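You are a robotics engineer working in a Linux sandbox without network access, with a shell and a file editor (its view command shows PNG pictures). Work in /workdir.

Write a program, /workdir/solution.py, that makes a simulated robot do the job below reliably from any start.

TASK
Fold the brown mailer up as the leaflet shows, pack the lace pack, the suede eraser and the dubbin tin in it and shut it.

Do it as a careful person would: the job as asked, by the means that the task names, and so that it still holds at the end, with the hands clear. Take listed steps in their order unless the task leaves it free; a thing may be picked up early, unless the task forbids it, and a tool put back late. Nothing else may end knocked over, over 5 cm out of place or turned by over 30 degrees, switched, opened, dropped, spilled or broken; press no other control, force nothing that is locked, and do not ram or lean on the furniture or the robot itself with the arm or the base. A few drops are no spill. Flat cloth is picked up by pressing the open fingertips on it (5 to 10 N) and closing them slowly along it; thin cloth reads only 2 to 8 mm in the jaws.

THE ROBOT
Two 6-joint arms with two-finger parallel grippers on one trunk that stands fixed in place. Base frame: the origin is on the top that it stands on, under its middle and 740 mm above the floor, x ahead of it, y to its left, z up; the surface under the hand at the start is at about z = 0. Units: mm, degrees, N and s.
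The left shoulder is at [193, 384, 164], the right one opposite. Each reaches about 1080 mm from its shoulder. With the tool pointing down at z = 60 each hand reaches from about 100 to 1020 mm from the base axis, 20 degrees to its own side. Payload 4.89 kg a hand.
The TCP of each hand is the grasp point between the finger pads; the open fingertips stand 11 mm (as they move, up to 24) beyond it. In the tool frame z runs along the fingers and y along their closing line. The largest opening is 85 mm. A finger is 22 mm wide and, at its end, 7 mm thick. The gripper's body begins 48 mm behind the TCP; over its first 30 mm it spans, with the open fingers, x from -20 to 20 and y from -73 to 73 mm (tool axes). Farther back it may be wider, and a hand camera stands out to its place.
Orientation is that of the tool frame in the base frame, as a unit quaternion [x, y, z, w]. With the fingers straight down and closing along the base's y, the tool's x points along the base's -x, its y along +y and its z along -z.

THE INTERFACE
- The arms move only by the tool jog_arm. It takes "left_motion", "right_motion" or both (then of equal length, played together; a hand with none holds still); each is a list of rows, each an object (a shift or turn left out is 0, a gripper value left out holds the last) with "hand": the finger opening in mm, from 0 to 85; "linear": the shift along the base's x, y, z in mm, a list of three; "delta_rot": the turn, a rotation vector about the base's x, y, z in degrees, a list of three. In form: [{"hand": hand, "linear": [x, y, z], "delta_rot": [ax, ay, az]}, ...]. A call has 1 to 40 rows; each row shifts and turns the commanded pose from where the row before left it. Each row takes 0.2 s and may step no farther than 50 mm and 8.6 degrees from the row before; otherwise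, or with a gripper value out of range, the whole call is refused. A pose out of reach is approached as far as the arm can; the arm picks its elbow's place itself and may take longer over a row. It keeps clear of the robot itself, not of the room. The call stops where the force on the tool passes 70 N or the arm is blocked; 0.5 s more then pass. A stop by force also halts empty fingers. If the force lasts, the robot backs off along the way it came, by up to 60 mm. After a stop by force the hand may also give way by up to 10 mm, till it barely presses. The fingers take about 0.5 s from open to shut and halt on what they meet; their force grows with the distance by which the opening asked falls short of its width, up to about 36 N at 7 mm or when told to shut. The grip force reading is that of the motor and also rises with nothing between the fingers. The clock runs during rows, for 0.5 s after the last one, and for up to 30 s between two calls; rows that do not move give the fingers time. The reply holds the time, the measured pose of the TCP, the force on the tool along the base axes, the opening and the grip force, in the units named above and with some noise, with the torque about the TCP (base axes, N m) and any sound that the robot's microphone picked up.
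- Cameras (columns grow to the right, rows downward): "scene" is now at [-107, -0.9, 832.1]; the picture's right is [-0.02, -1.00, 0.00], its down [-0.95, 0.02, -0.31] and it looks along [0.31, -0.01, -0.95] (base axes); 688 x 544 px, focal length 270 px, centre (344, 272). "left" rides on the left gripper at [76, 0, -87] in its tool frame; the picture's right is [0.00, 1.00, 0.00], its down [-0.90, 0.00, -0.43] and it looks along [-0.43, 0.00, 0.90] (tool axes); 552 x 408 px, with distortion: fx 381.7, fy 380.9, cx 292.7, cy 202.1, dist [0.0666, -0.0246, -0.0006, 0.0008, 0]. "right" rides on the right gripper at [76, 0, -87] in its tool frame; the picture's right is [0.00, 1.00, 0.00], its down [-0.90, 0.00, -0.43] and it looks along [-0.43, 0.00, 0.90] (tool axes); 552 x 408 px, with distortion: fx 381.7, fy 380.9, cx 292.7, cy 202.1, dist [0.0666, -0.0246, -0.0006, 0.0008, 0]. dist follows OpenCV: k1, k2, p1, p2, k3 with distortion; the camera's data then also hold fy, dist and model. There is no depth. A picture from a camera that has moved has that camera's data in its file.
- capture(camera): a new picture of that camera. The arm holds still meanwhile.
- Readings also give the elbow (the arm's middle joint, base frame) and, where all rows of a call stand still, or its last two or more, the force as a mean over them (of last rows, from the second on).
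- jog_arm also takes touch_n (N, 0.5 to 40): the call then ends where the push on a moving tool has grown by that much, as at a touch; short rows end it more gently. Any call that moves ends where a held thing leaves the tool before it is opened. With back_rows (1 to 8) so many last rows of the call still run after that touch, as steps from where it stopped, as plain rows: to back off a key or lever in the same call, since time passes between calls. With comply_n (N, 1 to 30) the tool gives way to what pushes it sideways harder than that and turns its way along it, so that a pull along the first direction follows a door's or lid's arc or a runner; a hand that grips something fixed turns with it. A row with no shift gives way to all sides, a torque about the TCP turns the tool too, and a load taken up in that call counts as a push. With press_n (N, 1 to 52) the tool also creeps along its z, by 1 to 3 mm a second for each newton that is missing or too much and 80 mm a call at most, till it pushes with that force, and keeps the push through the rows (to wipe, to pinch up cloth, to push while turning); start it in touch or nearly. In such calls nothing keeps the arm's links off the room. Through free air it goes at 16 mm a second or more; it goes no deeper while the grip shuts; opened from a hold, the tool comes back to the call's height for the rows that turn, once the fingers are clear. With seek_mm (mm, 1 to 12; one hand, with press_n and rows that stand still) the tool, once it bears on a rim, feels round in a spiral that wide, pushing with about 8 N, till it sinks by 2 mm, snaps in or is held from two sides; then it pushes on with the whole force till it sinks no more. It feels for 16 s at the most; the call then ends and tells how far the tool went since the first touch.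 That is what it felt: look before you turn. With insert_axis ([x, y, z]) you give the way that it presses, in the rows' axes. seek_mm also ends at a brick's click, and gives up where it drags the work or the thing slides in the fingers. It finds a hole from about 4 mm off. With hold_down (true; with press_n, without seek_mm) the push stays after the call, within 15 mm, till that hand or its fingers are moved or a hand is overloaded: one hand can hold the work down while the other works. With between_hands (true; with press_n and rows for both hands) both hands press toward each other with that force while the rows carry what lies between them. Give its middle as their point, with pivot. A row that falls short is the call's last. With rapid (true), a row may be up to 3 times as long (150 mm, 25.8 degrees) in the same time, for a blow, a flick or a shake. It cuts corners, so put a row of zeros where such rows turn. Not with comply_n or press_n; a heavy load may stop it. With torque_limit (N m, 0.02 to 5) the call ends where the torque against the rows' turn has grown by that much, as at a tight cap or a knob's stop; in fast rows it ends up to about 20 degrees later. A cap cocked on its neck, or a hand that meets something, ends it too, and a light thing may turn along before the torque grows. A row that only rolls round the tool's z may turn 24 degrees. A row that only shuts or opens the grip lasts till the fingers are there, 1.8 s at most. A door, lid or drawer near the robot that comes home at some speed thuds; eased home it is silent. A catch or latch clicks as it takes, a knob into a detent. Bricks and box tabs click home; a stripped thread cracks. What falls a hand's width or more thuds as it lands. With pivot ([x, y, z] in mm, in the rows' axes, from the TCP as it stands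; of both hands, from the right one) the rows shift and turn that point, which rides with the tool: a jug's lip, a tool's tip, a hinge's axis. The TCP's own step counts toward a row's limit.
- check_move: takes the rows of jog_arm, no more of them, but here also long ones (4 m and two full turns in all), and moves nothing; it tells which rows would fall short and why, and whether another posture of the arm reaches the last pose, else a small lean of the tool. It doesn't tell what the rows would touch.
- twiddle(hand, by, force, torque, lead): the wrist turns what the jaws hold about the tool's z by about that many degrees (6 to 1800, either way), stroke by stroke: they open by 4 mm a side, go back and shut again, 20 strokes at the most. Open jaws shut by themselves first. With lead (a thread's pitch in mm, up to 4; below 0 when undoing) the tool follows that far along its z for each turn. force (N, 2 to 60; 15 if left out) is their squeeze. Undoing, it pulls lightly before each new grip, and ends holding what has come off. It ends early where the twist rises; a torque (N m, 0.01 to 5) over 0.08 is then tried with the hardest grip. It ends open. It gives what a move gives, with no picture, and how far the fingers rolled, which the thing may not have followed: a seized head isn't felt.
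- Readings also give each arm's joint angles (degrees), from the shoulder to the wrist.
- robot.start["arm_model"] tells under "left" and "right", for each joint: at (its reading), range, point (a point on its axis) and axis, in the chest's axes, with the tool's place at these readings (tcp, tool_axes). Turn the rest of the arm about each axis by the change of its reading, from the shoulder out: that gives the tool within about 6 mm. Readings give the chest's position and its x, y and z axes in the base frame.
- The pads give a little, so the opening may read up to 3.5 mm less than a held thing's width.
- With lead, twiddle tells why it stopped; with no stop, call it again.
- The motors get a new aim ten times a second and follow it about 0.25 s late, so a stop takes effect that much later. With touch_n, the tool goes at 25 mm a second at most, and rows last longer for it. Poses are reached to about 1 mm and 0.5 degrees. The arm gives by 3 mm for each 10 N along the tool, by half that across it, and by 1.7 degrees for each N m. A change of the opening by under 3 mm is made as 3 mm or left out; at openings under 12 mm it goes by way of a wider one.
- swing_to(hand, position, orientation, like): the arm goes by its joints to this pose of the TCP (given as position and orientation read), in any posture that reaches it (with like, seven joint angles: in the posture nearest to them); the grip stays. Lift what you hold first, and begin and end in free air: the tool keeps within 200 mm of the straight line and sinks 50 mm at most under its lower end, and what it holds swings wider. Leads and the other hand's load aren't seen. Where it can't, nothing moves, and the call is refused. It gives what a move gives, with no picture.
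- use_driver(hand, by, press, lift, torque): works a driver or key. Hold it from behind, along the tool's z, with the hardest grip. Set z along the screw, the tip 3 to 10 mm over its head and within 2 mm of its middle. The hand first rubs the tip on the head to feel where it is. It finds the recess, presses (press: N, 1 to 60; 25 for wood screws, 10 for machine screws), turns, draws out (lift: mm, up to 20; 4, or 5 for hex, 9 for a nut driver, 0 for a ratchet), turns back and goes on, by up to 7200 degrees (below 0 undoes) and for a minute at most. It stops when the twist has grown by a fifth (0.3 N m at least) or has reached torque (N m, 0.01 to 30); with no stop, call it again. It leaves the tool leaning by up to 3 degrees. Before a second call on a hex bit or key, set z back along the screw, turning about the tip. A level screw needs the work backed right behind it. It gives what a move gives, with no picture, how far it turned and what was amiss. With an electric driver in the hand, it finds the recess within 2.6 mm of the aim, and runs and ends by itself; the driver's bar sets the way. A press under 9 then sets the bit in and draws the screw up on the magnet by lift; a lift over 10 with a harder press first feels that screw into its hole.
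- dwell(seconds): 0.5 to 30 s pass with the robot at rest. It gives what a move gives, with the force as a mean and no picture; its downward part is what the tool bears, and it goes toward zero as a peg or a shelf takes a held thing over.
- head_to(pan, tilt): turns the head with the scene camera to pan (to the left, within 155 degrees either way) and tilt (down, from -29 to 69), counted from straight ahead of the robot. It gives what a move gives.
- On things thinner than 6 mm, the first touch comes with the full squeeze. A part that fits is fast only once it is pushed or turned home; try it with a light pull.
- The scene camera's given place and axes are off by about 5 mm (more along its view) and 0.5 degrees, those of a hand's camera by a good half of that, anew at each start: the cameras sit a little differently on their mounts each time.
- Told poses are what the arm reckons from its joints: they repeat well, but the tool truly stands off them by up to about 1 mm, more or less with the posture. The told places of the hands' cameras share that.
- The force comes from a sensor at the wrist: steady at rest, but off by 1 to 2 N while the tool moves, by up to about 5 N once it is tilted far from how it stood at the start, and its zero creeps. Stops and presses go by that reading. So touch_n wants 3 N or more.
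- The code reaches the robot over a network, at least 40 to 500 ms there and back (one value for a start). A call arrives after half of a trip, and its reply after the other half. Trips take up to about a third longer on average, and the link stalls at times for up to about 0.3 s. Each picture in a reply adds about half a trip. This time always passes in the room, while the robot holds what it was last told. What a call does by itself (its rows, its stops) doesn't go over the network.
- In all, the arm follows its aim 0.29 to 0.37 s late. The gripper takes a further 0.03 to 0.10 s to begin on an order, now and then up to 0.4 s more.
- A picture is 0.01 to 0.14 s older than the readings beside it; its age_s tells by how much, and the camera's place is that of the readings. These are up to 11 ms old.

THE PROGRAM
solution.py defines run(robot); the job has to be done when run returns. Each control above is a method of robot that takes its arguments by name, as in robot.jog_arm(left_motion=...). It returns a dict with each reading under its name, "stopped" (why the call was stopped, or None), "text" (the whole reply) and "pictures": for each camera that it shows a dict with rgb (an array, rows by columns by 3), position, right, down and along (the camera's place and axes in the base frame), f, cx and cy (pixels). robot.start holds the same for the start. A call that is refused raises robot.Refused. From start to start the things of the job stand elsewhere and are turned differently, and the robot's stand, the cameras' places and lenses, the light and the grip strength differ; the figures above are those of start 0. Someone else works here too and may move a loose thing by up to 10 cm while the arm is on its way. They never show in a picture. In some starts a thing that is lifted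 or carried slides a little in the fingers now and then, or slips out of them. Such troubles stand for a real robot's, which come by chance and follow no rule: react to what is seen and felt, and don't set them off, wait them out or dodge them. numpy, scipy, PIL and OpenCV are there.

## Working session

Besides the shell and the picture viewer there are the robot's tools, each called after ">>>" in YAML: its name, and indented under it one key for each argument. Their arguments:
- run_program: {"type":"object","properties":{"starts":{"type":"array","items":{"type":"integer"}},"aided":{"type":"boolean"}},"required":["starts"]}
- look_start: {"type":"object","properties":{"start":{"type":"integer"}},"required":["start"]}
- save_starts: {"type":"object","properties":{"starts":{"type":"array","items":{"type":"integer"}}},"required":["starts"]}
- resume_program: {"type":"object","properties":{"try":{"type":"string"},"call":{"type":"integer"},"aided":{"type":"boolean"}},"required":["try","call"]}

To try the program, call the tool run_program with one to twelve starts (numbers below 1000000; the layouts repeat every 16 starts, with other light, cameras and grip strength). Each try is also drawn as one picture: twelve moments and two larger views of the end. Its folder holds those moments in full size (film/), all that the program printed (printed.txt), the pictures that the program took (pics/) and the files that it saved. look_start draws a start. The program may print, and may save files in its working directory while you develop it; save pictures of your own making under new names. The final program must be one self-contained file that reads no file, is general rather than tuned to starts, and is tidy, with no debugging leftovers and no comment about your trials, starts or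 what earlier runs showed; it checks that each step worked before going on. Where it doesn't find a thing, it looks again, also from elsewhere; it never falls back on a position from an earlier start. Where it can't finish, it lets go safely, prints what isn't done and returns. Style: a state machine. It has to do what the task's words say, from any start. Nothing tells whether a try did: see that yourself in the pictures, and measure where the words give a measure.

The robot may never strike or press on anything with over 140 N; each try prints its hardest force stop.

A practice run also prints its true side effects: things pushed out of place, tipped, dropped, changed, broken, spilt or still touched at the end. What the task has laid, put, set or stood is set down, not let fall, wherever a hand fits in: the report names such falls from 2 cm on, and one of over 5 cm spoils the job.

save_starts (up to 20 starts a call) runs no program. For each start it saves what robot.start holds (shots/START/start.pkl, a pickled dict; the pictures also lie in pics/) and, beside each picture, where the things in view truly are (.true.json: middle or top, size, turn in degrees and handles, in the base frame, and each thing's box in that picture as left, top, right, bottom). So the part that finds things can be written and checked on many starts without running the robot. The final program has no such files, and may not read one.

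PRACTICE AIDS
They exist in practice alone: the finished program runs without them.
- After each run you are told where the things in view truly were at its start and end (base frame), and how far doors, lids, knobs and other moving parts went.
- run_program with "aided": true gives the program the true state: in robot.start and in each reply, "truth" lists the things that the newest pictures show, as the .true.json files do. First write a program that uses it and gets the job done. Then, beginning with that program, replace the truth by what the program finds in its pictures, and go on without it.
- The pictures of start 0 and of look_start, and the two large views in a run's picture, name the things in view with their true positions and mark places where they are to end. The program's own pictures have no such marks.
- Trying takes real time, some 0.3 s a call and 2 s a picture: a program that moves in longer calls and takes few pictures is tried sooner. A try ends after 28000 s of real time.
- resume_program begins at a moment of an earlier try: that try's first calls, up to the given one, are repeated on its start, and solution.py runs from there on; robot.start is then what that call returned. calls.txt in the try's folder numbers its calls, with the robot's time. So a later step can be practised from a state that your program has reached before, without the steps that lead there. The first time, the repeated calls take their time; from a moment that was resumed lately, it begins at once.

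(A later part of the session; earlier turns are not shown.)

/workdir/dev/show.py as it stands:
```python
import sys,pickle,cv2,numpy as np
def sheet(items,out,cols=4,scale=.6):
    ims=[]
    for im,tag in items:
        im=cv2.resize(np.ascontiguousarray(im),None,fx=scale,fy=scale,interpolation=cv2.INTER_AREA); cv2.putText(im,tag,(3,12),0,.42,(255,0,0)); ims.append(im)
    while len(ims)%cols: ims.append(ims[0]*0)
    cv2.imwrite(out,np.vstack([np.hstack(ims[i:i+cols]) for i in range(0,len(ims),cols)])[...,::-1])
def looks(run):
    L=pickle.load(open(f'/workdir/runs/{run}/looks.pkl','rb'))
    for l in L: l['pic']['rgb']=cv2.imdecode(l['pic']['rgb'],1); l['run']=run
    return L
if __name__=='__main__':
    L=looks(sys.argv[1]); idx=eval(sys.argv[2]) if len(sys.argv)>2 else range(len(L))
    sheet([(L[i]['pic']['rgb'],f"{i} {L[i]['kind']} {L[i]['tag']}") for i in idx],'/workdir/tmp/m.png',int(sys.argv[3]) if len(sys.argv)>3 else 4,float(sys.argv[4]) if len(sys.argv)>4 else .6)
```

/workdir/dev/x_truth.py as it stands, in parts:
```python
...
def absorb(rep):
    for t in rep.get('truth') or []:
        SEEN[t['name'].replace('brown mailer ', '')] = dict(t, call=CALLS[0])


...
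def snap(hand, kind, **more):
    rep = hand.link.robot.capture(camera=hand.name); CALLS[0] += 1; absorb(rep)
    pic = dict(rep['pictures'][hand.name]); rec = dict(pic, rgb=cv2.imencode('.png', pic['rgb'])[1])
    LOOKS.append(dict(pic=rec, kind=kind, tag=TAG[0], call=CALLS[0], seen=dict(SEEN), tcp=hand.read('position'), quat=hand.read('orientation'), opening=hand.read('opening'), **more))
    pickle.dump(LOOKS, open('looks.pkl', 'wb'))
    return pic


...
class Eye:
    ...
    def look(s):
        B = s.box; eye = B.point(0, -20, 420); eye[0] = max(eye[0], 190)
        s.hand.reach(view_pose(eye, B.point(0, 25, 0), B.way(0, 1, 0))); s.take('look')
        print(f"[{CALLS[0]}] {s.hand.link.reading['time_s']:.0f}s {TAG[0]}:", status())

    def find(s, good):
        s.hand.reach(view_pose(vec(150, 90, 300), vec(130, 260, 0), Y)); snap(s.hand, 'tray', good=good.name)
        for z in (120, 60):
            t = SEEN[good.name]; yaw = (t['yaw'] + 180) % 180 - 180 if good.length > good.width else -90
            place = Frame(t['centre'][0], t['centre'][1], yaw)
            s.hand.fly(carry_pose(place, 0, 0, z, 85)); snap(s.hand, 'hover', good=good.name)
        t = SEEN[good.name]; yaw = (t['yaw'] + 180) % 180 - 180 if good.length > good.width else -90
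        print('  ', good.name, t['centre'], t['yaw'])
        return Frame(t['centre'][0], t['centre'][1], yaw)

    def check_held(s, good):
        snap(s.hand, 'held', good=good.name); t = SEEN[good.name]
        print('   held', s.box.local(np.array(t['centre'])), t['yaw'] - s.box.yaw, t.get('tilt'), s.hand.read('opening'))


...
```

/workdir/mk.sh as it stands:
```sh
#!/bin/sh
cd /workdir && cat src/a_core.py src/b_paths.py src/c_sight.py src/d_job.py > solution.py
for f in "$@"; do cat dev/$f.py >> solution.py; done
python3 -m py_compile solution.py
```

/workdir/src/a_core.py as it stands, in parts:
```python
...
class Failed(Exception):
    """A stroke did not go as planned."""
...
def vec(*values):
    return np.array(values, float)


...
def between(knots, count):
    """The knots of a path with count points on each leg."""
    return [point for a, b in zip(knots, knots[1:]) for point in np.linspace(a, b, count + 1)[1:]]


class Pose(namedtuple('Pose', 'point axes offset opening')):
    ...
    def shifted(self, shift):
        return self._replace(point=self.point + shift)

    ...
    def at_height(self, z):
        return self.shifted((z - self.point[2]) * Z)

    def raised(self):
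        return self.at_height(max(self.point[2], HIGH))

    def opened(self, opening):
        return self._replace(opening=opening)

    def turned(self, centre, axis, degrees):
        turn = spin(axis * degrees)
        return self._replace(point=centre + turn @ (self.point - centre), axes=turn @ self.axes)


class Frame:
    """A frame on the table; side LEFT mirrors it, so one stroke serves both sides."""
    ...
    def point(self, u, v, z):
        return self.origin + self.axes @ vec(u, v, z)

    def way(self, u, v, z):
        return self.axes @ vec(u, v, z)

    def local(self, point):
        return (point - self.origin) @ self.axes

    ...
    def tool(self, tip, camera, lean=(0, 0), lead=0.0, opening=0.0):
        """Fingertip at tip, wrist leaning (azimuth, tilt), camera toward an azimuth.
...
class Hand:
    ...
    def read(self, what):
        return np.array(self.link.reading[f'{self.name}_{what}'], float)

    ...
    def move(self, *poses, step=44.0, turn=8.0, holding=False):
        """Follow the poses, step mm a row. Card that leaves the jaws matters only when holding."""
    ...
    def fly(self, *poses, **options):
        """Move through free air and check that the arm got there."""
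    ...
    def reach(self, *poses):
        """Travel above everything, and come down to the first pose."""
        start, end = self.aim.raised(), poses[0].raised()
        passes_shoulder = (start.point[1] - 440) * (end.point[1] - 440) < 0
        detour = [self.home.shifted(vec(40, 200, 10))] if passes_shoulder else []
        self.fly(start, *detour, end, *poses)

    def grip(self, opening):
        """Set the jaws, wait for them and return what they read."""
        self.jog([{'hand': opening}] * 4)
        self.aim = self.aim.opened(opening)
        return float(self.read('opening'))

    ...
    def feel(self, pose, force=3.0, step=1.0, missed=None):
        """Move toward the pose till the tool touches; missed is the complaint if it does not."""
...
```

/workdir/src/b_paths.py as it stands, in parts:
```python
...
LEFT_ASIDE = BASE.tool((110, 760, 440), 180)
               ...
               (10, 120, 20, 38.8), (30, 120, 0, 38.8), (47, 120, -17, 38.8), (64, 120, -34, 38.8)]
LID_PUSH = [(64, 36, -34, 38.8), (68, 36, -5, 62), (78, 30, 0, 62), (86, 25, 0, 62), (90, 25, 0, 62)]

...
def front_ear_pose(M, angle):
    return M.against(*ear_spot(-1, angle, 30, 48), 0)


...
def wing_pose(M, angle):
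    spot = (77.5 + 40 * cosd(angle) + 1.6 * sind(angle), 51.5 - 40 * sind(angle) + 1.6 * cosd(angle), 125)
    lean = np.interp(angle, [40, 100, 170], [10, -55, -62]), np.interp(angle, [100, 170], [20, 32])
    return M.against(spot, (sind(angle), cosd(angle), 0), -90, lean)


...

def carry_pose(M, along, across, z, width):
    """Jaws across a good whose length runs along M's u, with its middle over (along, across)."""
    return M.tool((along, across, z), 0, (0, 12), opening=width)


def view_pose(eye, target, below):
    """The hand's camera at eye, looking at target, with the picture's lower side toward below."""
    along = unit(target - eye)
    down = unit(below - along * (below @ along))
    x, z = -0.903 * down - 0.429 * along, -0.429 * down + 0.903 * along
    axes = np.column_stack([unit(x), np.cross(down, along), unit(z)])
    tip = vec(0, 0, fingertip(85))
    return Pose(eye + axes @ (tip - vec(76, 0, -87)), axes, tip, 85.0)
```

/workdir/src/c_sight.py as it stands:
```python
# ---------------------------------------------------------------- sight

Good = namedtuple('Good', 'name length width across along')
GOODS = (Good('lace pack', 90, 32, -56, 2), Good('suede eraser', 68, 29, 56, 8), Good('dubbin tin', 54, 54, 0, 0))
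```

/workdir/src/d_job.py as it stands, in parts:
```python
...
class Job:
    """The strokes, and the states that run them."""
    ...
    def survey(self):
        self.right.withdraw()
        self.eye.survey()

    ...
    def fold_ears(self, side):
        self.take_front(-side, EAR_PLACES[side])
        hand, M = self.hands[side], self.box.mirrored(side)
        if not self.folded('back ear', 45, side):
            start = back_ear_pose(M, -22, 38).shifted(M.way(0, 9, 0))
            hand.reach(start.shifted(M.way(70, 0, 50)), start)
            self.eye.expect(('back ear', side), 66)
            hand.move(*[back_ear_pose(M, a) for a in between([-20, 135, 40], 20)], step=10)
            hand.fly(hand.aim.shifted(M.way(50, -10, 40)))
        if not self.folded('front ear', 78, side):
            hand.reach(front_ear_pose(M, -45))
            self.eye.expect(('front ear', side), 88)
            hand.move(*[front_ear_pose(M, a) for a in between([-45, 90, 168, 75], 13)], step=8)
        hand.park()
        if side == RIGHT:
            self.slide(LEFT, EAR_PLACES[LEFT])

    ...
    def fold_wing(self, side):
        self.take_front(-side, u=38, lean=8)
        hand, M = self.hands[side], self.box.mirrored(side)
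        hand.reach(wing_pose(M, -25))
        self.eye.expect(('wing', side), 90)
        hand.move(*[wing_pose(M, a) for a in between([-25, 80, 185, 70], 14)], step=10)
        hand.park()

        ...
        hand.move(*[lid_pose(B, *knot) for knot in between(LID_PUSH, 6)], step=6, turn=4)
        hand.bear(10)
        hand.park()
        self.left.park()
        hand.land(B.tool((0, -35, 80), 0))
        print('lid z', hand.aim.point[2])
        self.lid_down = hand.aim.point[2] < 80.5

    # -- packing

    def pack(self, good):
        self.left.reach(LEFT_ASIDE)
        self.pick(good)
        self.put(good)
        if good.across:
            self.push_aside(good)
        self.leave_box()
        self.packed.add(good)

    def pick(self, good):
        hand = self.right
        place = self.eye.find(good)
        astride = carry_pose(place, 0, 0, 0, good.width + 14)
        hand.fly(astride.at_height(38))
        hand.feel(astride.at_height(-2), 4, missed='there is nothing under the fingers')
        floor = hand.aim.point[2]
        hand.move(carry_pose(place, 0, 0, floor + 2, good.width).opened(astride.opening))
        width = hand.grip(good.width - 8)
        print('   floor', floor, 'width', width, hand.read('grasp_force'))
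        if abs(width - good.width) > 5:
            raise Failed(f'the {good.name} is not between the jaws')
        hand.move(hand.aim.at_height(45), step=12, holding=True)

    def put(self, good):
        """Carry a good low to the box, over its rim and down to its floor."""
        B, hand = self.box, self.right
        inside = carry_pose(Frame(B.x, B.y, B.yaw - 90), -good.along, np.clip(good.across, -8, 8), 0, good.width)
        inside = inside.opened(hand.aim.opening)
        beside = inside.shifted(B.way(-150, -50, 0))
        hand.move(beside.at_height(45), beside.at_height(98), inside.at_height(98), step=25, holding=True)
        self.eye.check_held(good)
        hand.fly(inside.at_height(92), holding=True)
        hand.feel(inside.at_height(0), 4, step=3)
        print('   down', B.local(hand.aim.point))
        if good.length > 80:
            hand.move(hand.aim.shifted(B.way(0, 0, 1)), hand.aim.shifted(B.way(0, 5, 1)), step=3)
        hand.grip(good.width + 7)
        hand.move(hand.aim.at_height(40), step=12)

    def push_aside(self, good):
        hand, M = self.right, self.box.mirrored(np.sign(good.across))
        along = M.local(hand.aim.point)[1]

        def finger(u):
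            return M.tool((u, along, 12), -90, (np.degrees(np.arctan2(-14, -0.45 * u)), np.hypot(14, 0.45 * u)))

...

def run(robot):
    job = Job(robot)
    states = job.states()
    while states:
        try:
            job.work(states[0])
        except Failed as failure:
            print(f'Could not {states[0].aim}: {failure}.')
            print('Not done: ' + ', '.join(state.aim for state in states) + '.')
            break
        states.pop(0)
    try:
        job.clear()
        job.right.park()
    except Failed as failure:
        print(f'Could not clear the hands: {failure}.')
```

View /workdir/tmp/m.png

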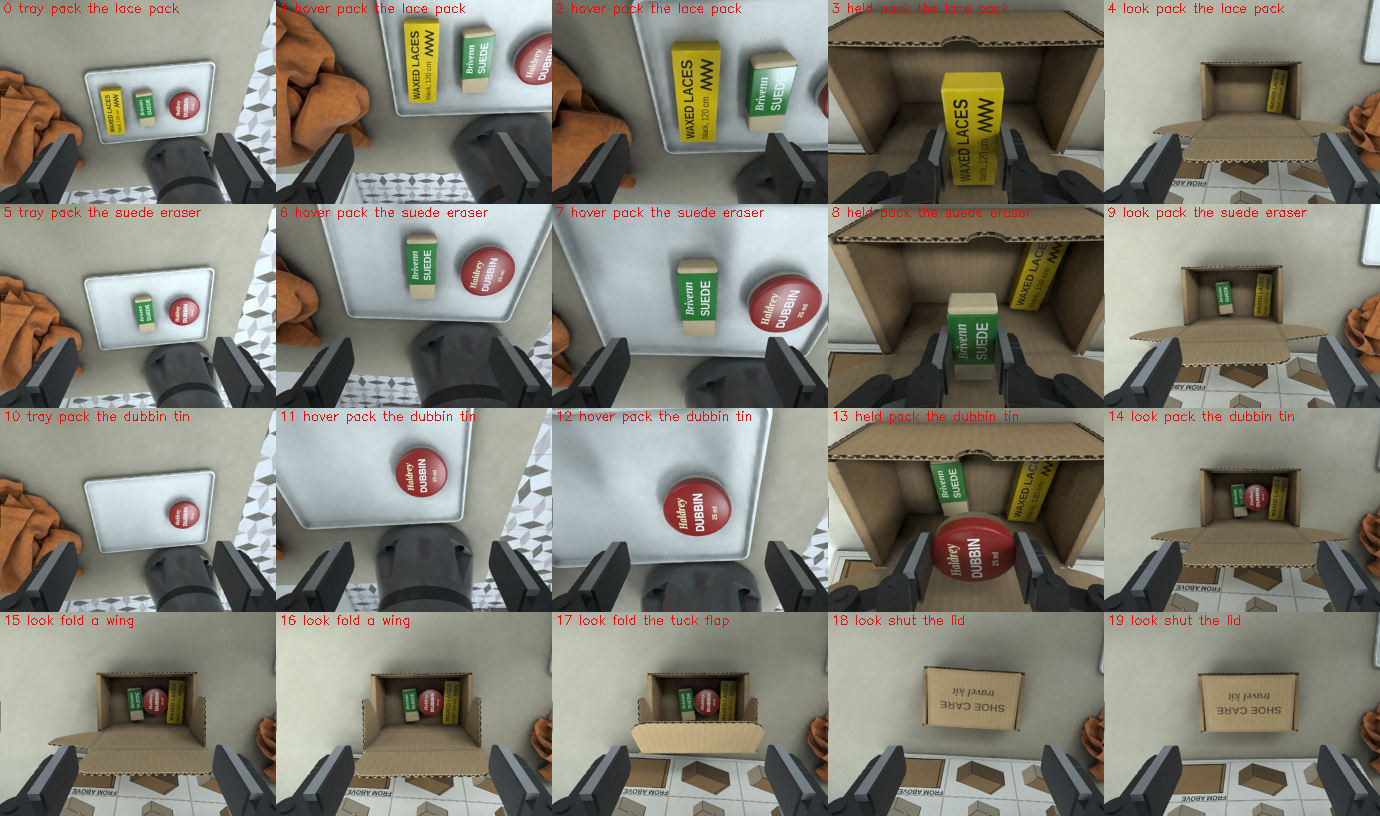

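```bash
cd /workdir; python3 - <<'EOF'
p='src/d_job.py'; s=open(p).read()
old=s[s.index("    # -- packing"):s.index("def run(robot)")]
new='''    # -- packing

    def pack(self, good):
        self.left.reach(LEFT_ASIDE)
        self.pick(good)
        self.put(good)
        self.packed.add(good)

    def pick(self, good):
        hand = self.right
        place = self.eye.find(good)
        astride = carry_pose(place, 0, good.width + 14)
        hand.fly(astride.at_height(34))
        hand.feel(astride.at_height(-2), 4, missed='there is nothing under the fingers')
        floor = hand.aim.point[2]
        hand.move(carry_pose(place, floor + 3.5, good.width).opened(astride.opening))
        width = hand.grip(good.width - 8)
        print('   floor', floor, 'width', width, hand.read('grasp_force'))
        if abs(width - good.width) > 5:
            raise Failed(f'the {good.name} is not between the jaws')
        hand.move(hand.aim.at_height(45), step=12, holding=True)

    def put(self, good):
        """Carry a good low to the box, over its rim and down to its place on the floor."""
        B, hand = self.box, self.right
        path = [packing_pose(B, good, *knot).opened(hand.aim.opening) for knot in PACKING]
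        beside = path[0].shifted(B.way(-150, -50, 0))
        hand.move(beside.at_height(45), beside, path[0], step=25, holding=True)
        self.eye.check_held(good)
        if hand.feel(path[1], 4, step=3):
            raise Failed(f'the {good.name} meets the rim')
        hand.move(*path[2:], step=8, holding=True)
        hand.feel(path[-1].at_height(0), 3.5, step=1.5)
        print('   down', B.local(hand.aim.point), hand.read('wrist_force') @ B.axes)
        hand.grip(good.width + 6)
        hand.move(*[pose.opened(hand.aim.opening) for pose in path[:0:-1]], step=12)
        hand.fly(hand.aim.shifted(B.way(0, -15, 0)).at_height(120), hand.aim.shifted(B.way(0, -25, 0)).raised())


'''
s=s.replace(old,new)
s=s.replace("""        hand.move(*[wing_pose(M, a) for a in between([-25, 80, 185, 70], 14)], step=10)
""","""        for swing in ([-25, 80, 185], [185, 70]):
            hand.move(*[wing_pose(M, a) for a in between(swing, 14)], step=10)
""")
s=s.replace("""            hand.move(*[front_ear_pose(M, a) for a in between([-45, 90, 168, 75], 13)], step=8)
""","""            for swing in ([-45, 90, 168], [168, 75]):
                hand.move(*[front_ear_pose(M, a) for a in between(swing, 13)], step=8)
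""")
open(p,'w').write(s)
p='src/b_paths.py'; s=open(p).read()
old=s[s.index("def carry_pose"):s.index("def view_pose")]
new='''def carry_pose(place, z, opening):
    """Jaws across a good whose length runs along the place's u."""
    return place.tool((0, 0, z), 0, (0, 12), opening=opening)


def packing_pose(B, good, z, share):
    """Jaws in the box, a share of the way to a good's place; the wrist stays over the middle."""
    pose = B.tool((share * good.across, good.along, z), -90, (-90, 12), opening=good.width)
    return pose.turned(pose.point, B.way(0, 1, 0), -share * good.across / 2)


'''
s=s.replace(old,new)
s=s.replace("LID_PUSH =","PACKING = [(98, 0), (66, 0), (55, 0.25), (45, 0.52), (36, 0.78), (28, 1)]\nLID_PUSH =")
open(p,'w').write(s)
p='src/c_sight.py'; s=open(p).read()
s=s.replace("90, 32, -56, 2)","90, 32, -48, 2.5)").replace("68, 29, 56, 8)","68, 29, 49, 4)").replace("54, 54, 0, 0)","54, 54, 1, 2)"); open(p,'w').write(s)
p='dev/x_truth.py'; s=open(p).read()
s=s.replace("carry_pose(place, 0, 0, z, 85)","carry_pose(place, z, 85)")
open(p,'w').write(s)
EOF
./mk.sh x_truth x_resume y1
```

```text
(no output)
```

>>> resume_program:
  try: "049_start0"
  call: 266
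  aided: true

```text
start 0: the program ran to its end; ended at 960 s after 141 calls; force stops 0; side effects: none; picture: runs/051_start0/film.png
truly, at the start (base frame, mm): brown mailer middle [152.0, -126.0, 2.0], turned -92.0 degrees; lace pack middle [188.0, 274.0, 12.0], turned -89.0 degrees; brown mailer inside top [156.0, -126.0, 3.0], turned -92.0 degrees; suede eraser middle [132.0, 271.0, 12.0], turned -84.0 degrees; dubbin tin middle [64.0, 267.0, 13.0], turned -87.0 degrees; mailer leaflet middle [542.0, -4.0, 133.0], turned -85.0 degrees; brown mailer left lid wing middle [332.0, -29.0, 2.0], turned to 0.0 degrees (shut 90.0, open 0.0); brown mailer left back ear middle [244.0, -22.0, 2.0], turned to 0.0 degrees (shut 90.0, open 0.0); orange t-shirt middle [351.0, 300.0, 30.0], its own corners (two of the hem, then the upper outer ends) [[274.0, 321.0, 2.0], [340.0, 271.0, 4.0], [339.0, 214.0, 1.0], [296.0, 389.0, 1.0]], the middle of its top edge [450.0, 275.0, 9.0], 18% lying open; brown mailer tuck flap middle [412.0, -137.0, 2.0], turned to -0.0 degrees (shut 90.0, open 0.0); brown mailer lid middle [329.0, -133.0, 2.0], turned to -0.0 degrees (shut 90.0, open 0.0); brown mailer left inner wall middle [161.0, 81.0, 2.0], turned to 0.0 degrees (shut 90.0, open 0.0); brown mailer left wall top middle [159.0, 41.0, 2.0], turned to 0.0 degrees (shut 90.0, open 0.0); brown mailer left outer wall middle [158.0, 0.0, 2.0], turned to -0.0 degrees (shut 90.0, open 0.0); brown mailer back wall middle [241.0, -129.0, 2.0], turned to -0.0 degrees (shut 90.0, open 0.0); door middle [664.0, 950.0, 259.0], turned to 0.0 degrees (shut 0.0, open 100.0)
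truly, at the end (base frame, mm): brown mailer middle [316.0, -21.0, 2.0], turned -82.0 degrees; lace pack middle [311.0, 33.0, 11.0], turned -173.0 degrees; brown mailer inside top [320.0, -21.0, 3.0], turned -82.0 degrees; suede eraser middle [327.0, -74.0, 11.0], turned -172.0 degrees; brown mailer lid middle [316.0, -21.0, 74.0], turned to 91.5 degrees (shut 90.0, open 0.0); brown mailer left wall top middle [304.0, 63.0, 77.0], turned to 86.5 degrees (shut 90.0, open 0.0); brown mailer right wall top middle [327.0, -106.0, 77.0], turned to 89.9 degrees (shut 90.0, open 0.0); brown mailer back wall middle [366.0, -14.0, 39.0], turned to 91.0 degrees (shut 90.0, open 0.0); brown mailer left lid wing middle [308.0, 56.0, 47.0], turned to 89.6 degrees (shut 90.0, open 0.0); brown mailer right lid wing middle [329.0, -97.0, 47.0], turned to 89.2 degrees (shut 90.0, open 0.0); brown mailer tuck flap middle [267.0, -28.0, 38.0], turned to 88.2 degrees (shut 90.0, open 0.0); brown mailer front wall middle [264.0, -28.0, 39.0], turned to 89.3 degrees (shut 90.0, open 0.0); brown mailer left inner wall middle [305.0, 60.0, 40.0], turned to 93.0 degrees (shut 90.0, open 0.0); brown mailer right inner wall middle [327.0, -102.0, 40.0], turned to 89.6 degrees (shut 90.0, open 0.0); brown mailer left outer wall middle [304.0, 67.0, 39.0], turned to 89.6 degrees (shut 90.0, open 0.0); brown mailer right outer wall middle [328.0, -109.0, 39.0], turned to 89.6 degrees (shut 90.0, open 0.0)
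truly, parts that move: brown mailer left lid wing turns from 90 (shut) to 0 (open) degrees: 0 at the start, 0 to 172 on the way, 89.6 at the end; brown mailer left back ear turns from 90 (shut) to 0 (open) degrees: 0 at the start, 0 to 0 on the way, 0 at the end; brown mailer tuck flap turns from 90 (shut) to 0 (open) degrees: -0 at the start, -0 to 118.3 on the way, 88.2 at the end; brown mailer lid turns from 90 (shut) to 0 (open) degrees: -0 at the start, -15.3 to 91.5 on the way, 91.5 at the end; brown mailer left inner wall turns from 90 (shut) to 0 (open) degrees: 0 at the start, 0 to 93 on the way, 93 at the end; brown mailer left wall top turns from 90 (shut) to 0 (open) degrees: 0 at the start, 0 to 87 on the way, 86.5 at the end; brown mailer left outer wall turns from 90 (shut) to 0 (open) degrees: -0 at the start, -0 to 90.3 on the way, 89.6 at the end; brown mailer back wall turns from 90 (shut) to 0 (open) degrees: -0 at the start, -0 to 91 on the way, 91 at the end
resumed M[315 -21] -82 LWT=87 LIW=92
   lace pack [188.0, 274.0, 12.0] -89.0
   floor 6.336952454153515 width 31.1 34.5
   held [ -0.7   2.1 100. ] -90.0 0 31.1
   down [-47.6   2.3  15.1] [-0.9  0.8  1.1]
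[22] 688s pack the lace pack: M[315 -21] -82 LWT=87 LIW=92
   in box [('lace', array([-52.2,   2.3,  11. ]), -90.0)]
   suede eraser [132.0, 271.0, 12.0] -84.0
   floor 6.235762244842832 width 28.1 30.5
   held [ -0.6   3.1 100. ] -89.0 0 28.1
   down [49.7  3.8 14.7] [-0.1  1.   2.3]
[45] 732s pack the suede eraser: M[315 -21] -82 LWT=87 LIW=92
   in box [('lace', array([-52.2,   2.3,  11. ]), -90.0), ('sued', array([54. ,  3.5, 11. ]), -90.0)]
   dubbin tin [64.0, 267.0, 13.0] -87.0
   floor 6.654237932162593 width 53.6 27.5
   held [ -0.7   2.1 100. ] -87.0 0 53.6
   down [ 1.3  2.1 16. ] [-0.2 -0.1  1.7]
[68] 774s pack the dubbin tin: M[315 -21] -82 LWT=87 LIW=92
   in box [('lace', array([-54.2,   2.6,  11. ]), -91.0), ('sued', array([54. ,  3.5, 11. ]), -90.0), ('dubb', array([ 1.4,  2.8, 12. ]), -85.0)]
[82] 814s fold a wing: M[314 -21] -82 LWT=87 LIW=93
[97] 852s fold a wing: M[315 -21] -82 LWT=86 LIW=93
[116] 897s fold the tuck flap: M[315 -21] -82 L=-7 TF=49 LWT=86 LIW=93
lid z 74.30009518410425
[140] 960s shut the lid: M[316 -21] -82 TF=88 LWT=86 LIW=93
```

```bash
cd /workdir
python3 - <<'EOF'
import sys; sys.path.insert(0,'dev')
from show import *
for r in ('045_start0','045_start3','045_start14'):
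    L=looks(r); print(r,[(i,l['kind'],l['tag'][:14]) for i,l in enumerate(L)])
L=looks('045_start3')
sheet([(L[i]['pic']['rgb'],f"{i} {L[i]['tag']}") for i in (0,5,10,13,14,16)],'tmp/m.png',3,1)
EOF
```

```text
045_start0 [(0, 'survey', 'find the maile'), (1, 'calib', 'find the maile'), (2, 'calib', 'find the maile'), (3, 'calib', 'find the maile'), (4, 'look', 'find the maile'), (5, 'look', 'raise the lid'), (6, 'look', 'make room roun'), (7, 'look', 'make room roun'), (8, 'look', 'fold the back '), (9, 'look', 'move the maile'), (10, 'look', 'raise the fron'), (11, 'look', 'fold the front'), (12, 'look', 'fold the ears '), (13, 'look', 'fold the ears '), (14, 'look', 'start an outer'), (15, 'look', 'lock an inner '), (16, 'look', 'lock an inner '), (17, 'look', 'lock an inner '), (18, 'look', 'lock an inner ')]
045_start3 [(0, 'survey', 'find the maile'), (1, 'calib', 'find the maile'), (2, 'calib', 'find the maile'), (3, 'calib', 'find the maile'), (4, 'look', 'find the maile'), (5, 'look', 'raise the lid'), (6, 'look', 'raise the lid'), (7, 'look', 'make room roun'), (8, 'look', 'make room roun'), (9, 'look', 'make room roun'), (10, 'look', 'make room roun'), (11, 'look', 'fold the back '), (12, 'look', 'move the maile'), (13, 'look', 'raise the fron'), (14, 'look', 'fold the front'), (15, 'look', 'fold the ears '), (16, 'look', 'fold the ears '), (17, 'look', 'start an outer'), (18, 'look', 'lock an inner '), (19, 'look', 'lock an inner '), (20, 'look', 'lock an inner '), (21, 'look', 'lock an inner ')]
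045_start14 [(0, 'survey', 'find the maile'), (1, 'calib', 'find the maile'), (2, 'calib', 'find the maile'), (3, 'calib', 'find the maile'), (4, 'look', 'find the maile'), (5, 'look', 'raise the lid'), (6, 'look', 'raise the lid'), (7, 'look', 'raise the lid'), (8, 'look', 'make room roun'), (9, 'look', 'make room roun'), (10, 'look', 'make room roun'), (11, 'look', 'fold the back '), (12, 'look', 'move the maile'), (13, 'look', 'raise the fron'), (14, 'look', 'fold the front'), (15, 'look', 'fold the ears '), (16, 'look', 'fold the ears '), (17, 'look', 'start an outer'), (18, 'look', 'lock an inner '), (19, 'look', 'lock an inner '), (20, 'look', 'lock an inner '), (21, 'look', 'lock an inner ')]
```

View /workdir/tmp/m.png

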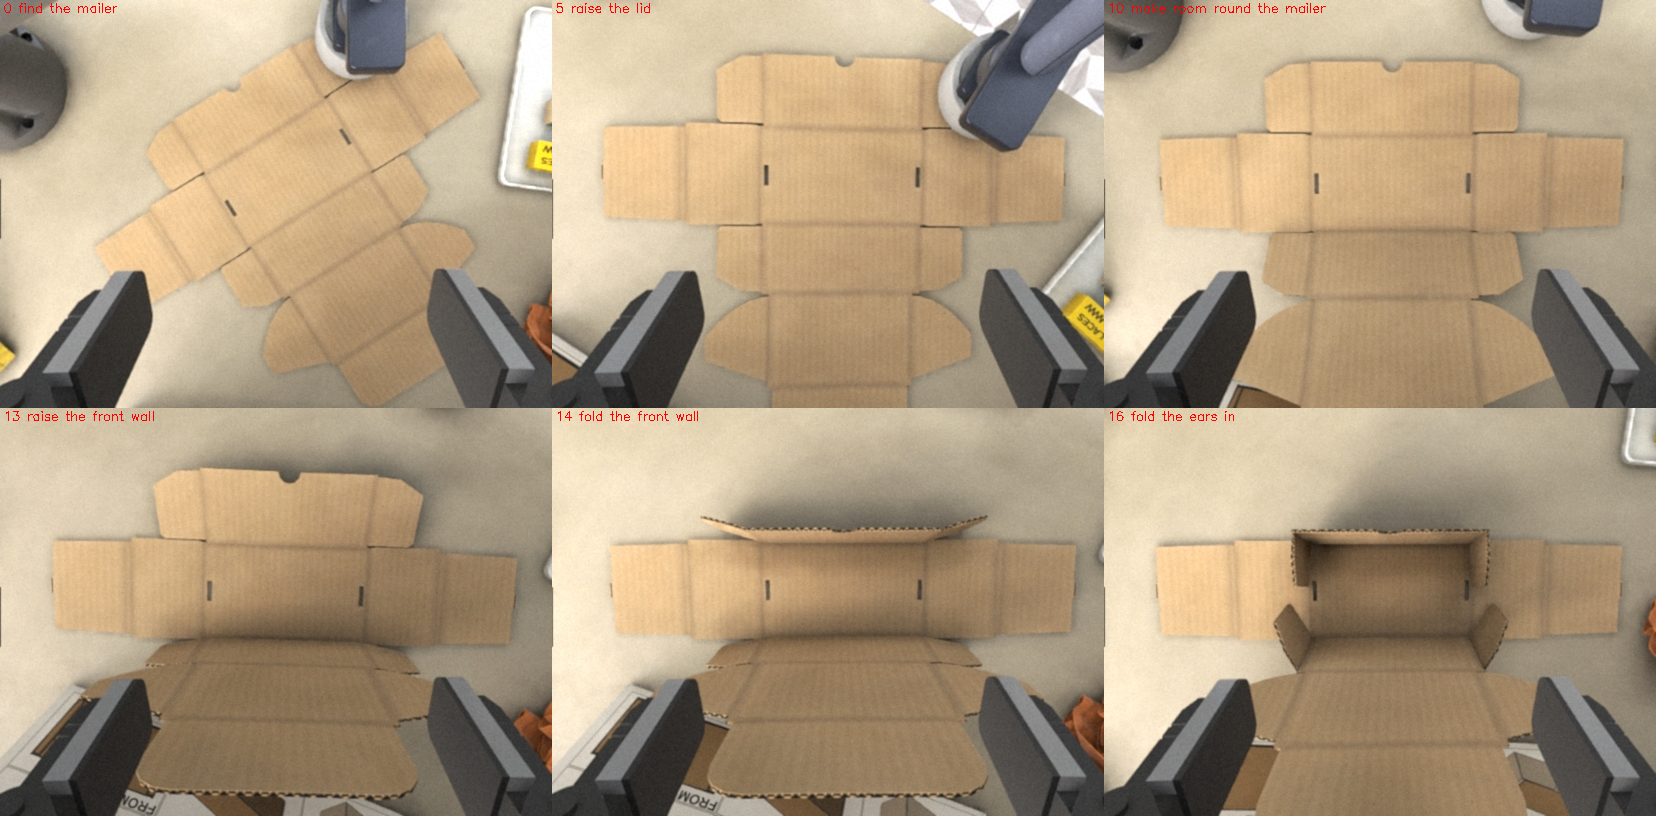

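```bash
cd /workdir; python3 - <<'EOF'
import sys; sys.path.insert(0,'dev')
from show import *
out=[]
for r,i in (('045_start3',0),('045_start3',16),('045_start14',5),('045_start0',14),('051_start0',15),('045_start14',17)):
    L=looks(r); im=L[i]['pic']['rgb'].astype(np.float32)+4
    g=cv2.GaussianBlur(np.log(im),(0,0),0.8)
    C=g[...,0]-g[...,2]
    print(r,i,np.percentile(C,[5,25,50,75,95]).round(2), {k:(v if np.ndim(v)==0 else np.round(v,3).tolist()) for k,v in L[i]['pic'].items() if k!='rgb'} if i==0 else '')
    out.append((cv2.applyColorMap(np.clip((C+.1)*255/1.0,0,255).astype(np.uint8),cv2.COLORMAP_TURBO)[...,::-1],f'{r} {i}'))
sheet(out,'tmp/m.png',3,1)
EOF
```

```text
045_start3 0 [-0.    0.19  0.22  0.44  0.47] {'position': [200.1, -85.7, 470.7], 'right': [0.003, 1.0, 0.004], 'down': [1.0, -0.003, -0.001], 'along': [-0.001, 0.004, -1.0], 'f': 381.7, 'cx': 292.7, 'cy': 202.1, 'fy': 380.9, 'dist': [0.067, -0.025, -0.001, 0.001, 0.0], 'model': 'radial', 'age_s': 0.049}
045_start3 16 [0.04 0.21 0.23 0.46 0.52] 
045_start14 5 [0.09 0.22 0.33 0.54 0.56] 
045_start0 14 [-0.11  0.08  0.1   0.34  0.39] 
051_start0 15 [-0.11  0.06  0.08  0.31  0.66] 
045_start14 17 [0.14 0.3  0.34 0.58 0.66] 
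```

View /workdir/tmp/m.png

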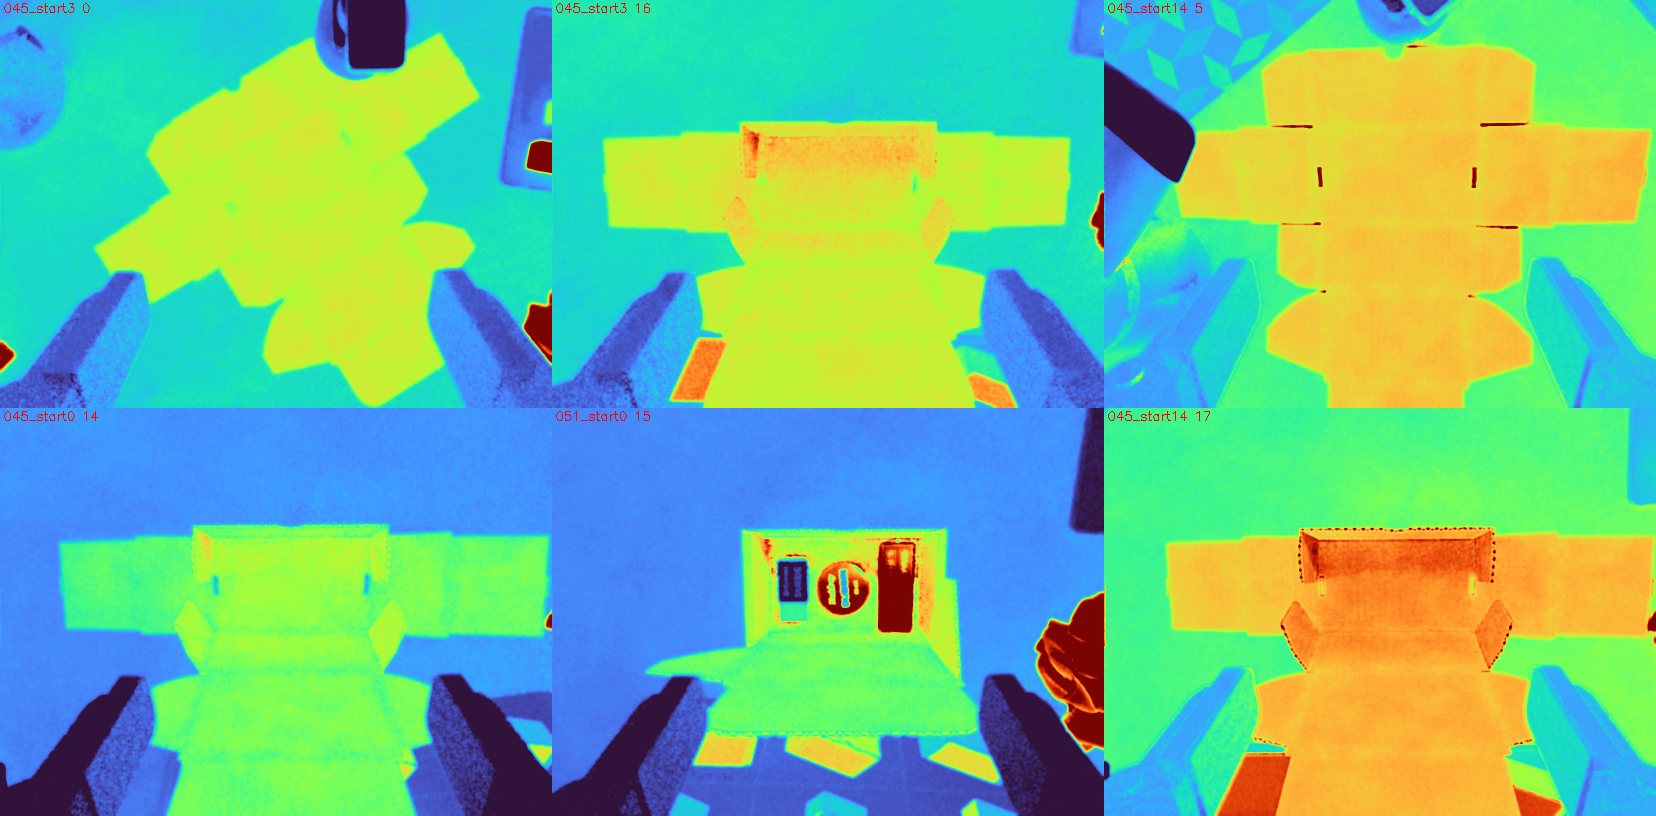

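```bash
cd /workdir; cat > dev/y2.py <<'EOF'


def run(robot):
    job = Job(robot); absorb(robot.start); hand = job.right
    TAG[0] = 'survey'; job.eye.survey(); job.eye.look()
    job.left.reach(LEFT_ASIDE)
    for good in GOODS:
        TAG[0] = good.name
        try:
            job.pick(good)
            back = hand.aim
            over = packing_pose(Frame(280, 40, -82), good, 98, 0).opened(hand.aim.opening)
            hand.move(over.shifted(vec(-50, 90, 0)).at_height(45), over.shifted(vec(-50, 90, 0)), over, step=25, holding=True)
            snap(hand, 'held', good=good.name); t = SEEN[good.name]
            print('   held', hand.aim.axes.T @ (np.array(t['centre']) - hand.aim.point), t['yaw'], t['tilt'], hand.read('opening'))
            hand.move(over.shifted(vec(-50, 90, 0)), back, back.at_height(22), step=30, holding=True)
            hand.feel(back.at_height(0), 3, step=3); hand.grip(good.width + 10); hand.move(back.opened(good.width + 10))
        except Failed as f:
            print('FAILED', good.name, f, hand.read('opening'), hand.read('position'), hand.link.reading['text'][-300:])
            snap(hand, 'lost', good=good.name); hand.fly(hand.aim.opened(85).raised())
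            hand.fly(view_pose(vec(200, 120, 400), vec(200, 150, 0), Y)); snap(hand, 'lost', good=good.name); print(SEEN[good.name])
    hand.fly(hand.aim.raised())
EOF
./mk.sh x_truth y2
```

```text
(no output)
```

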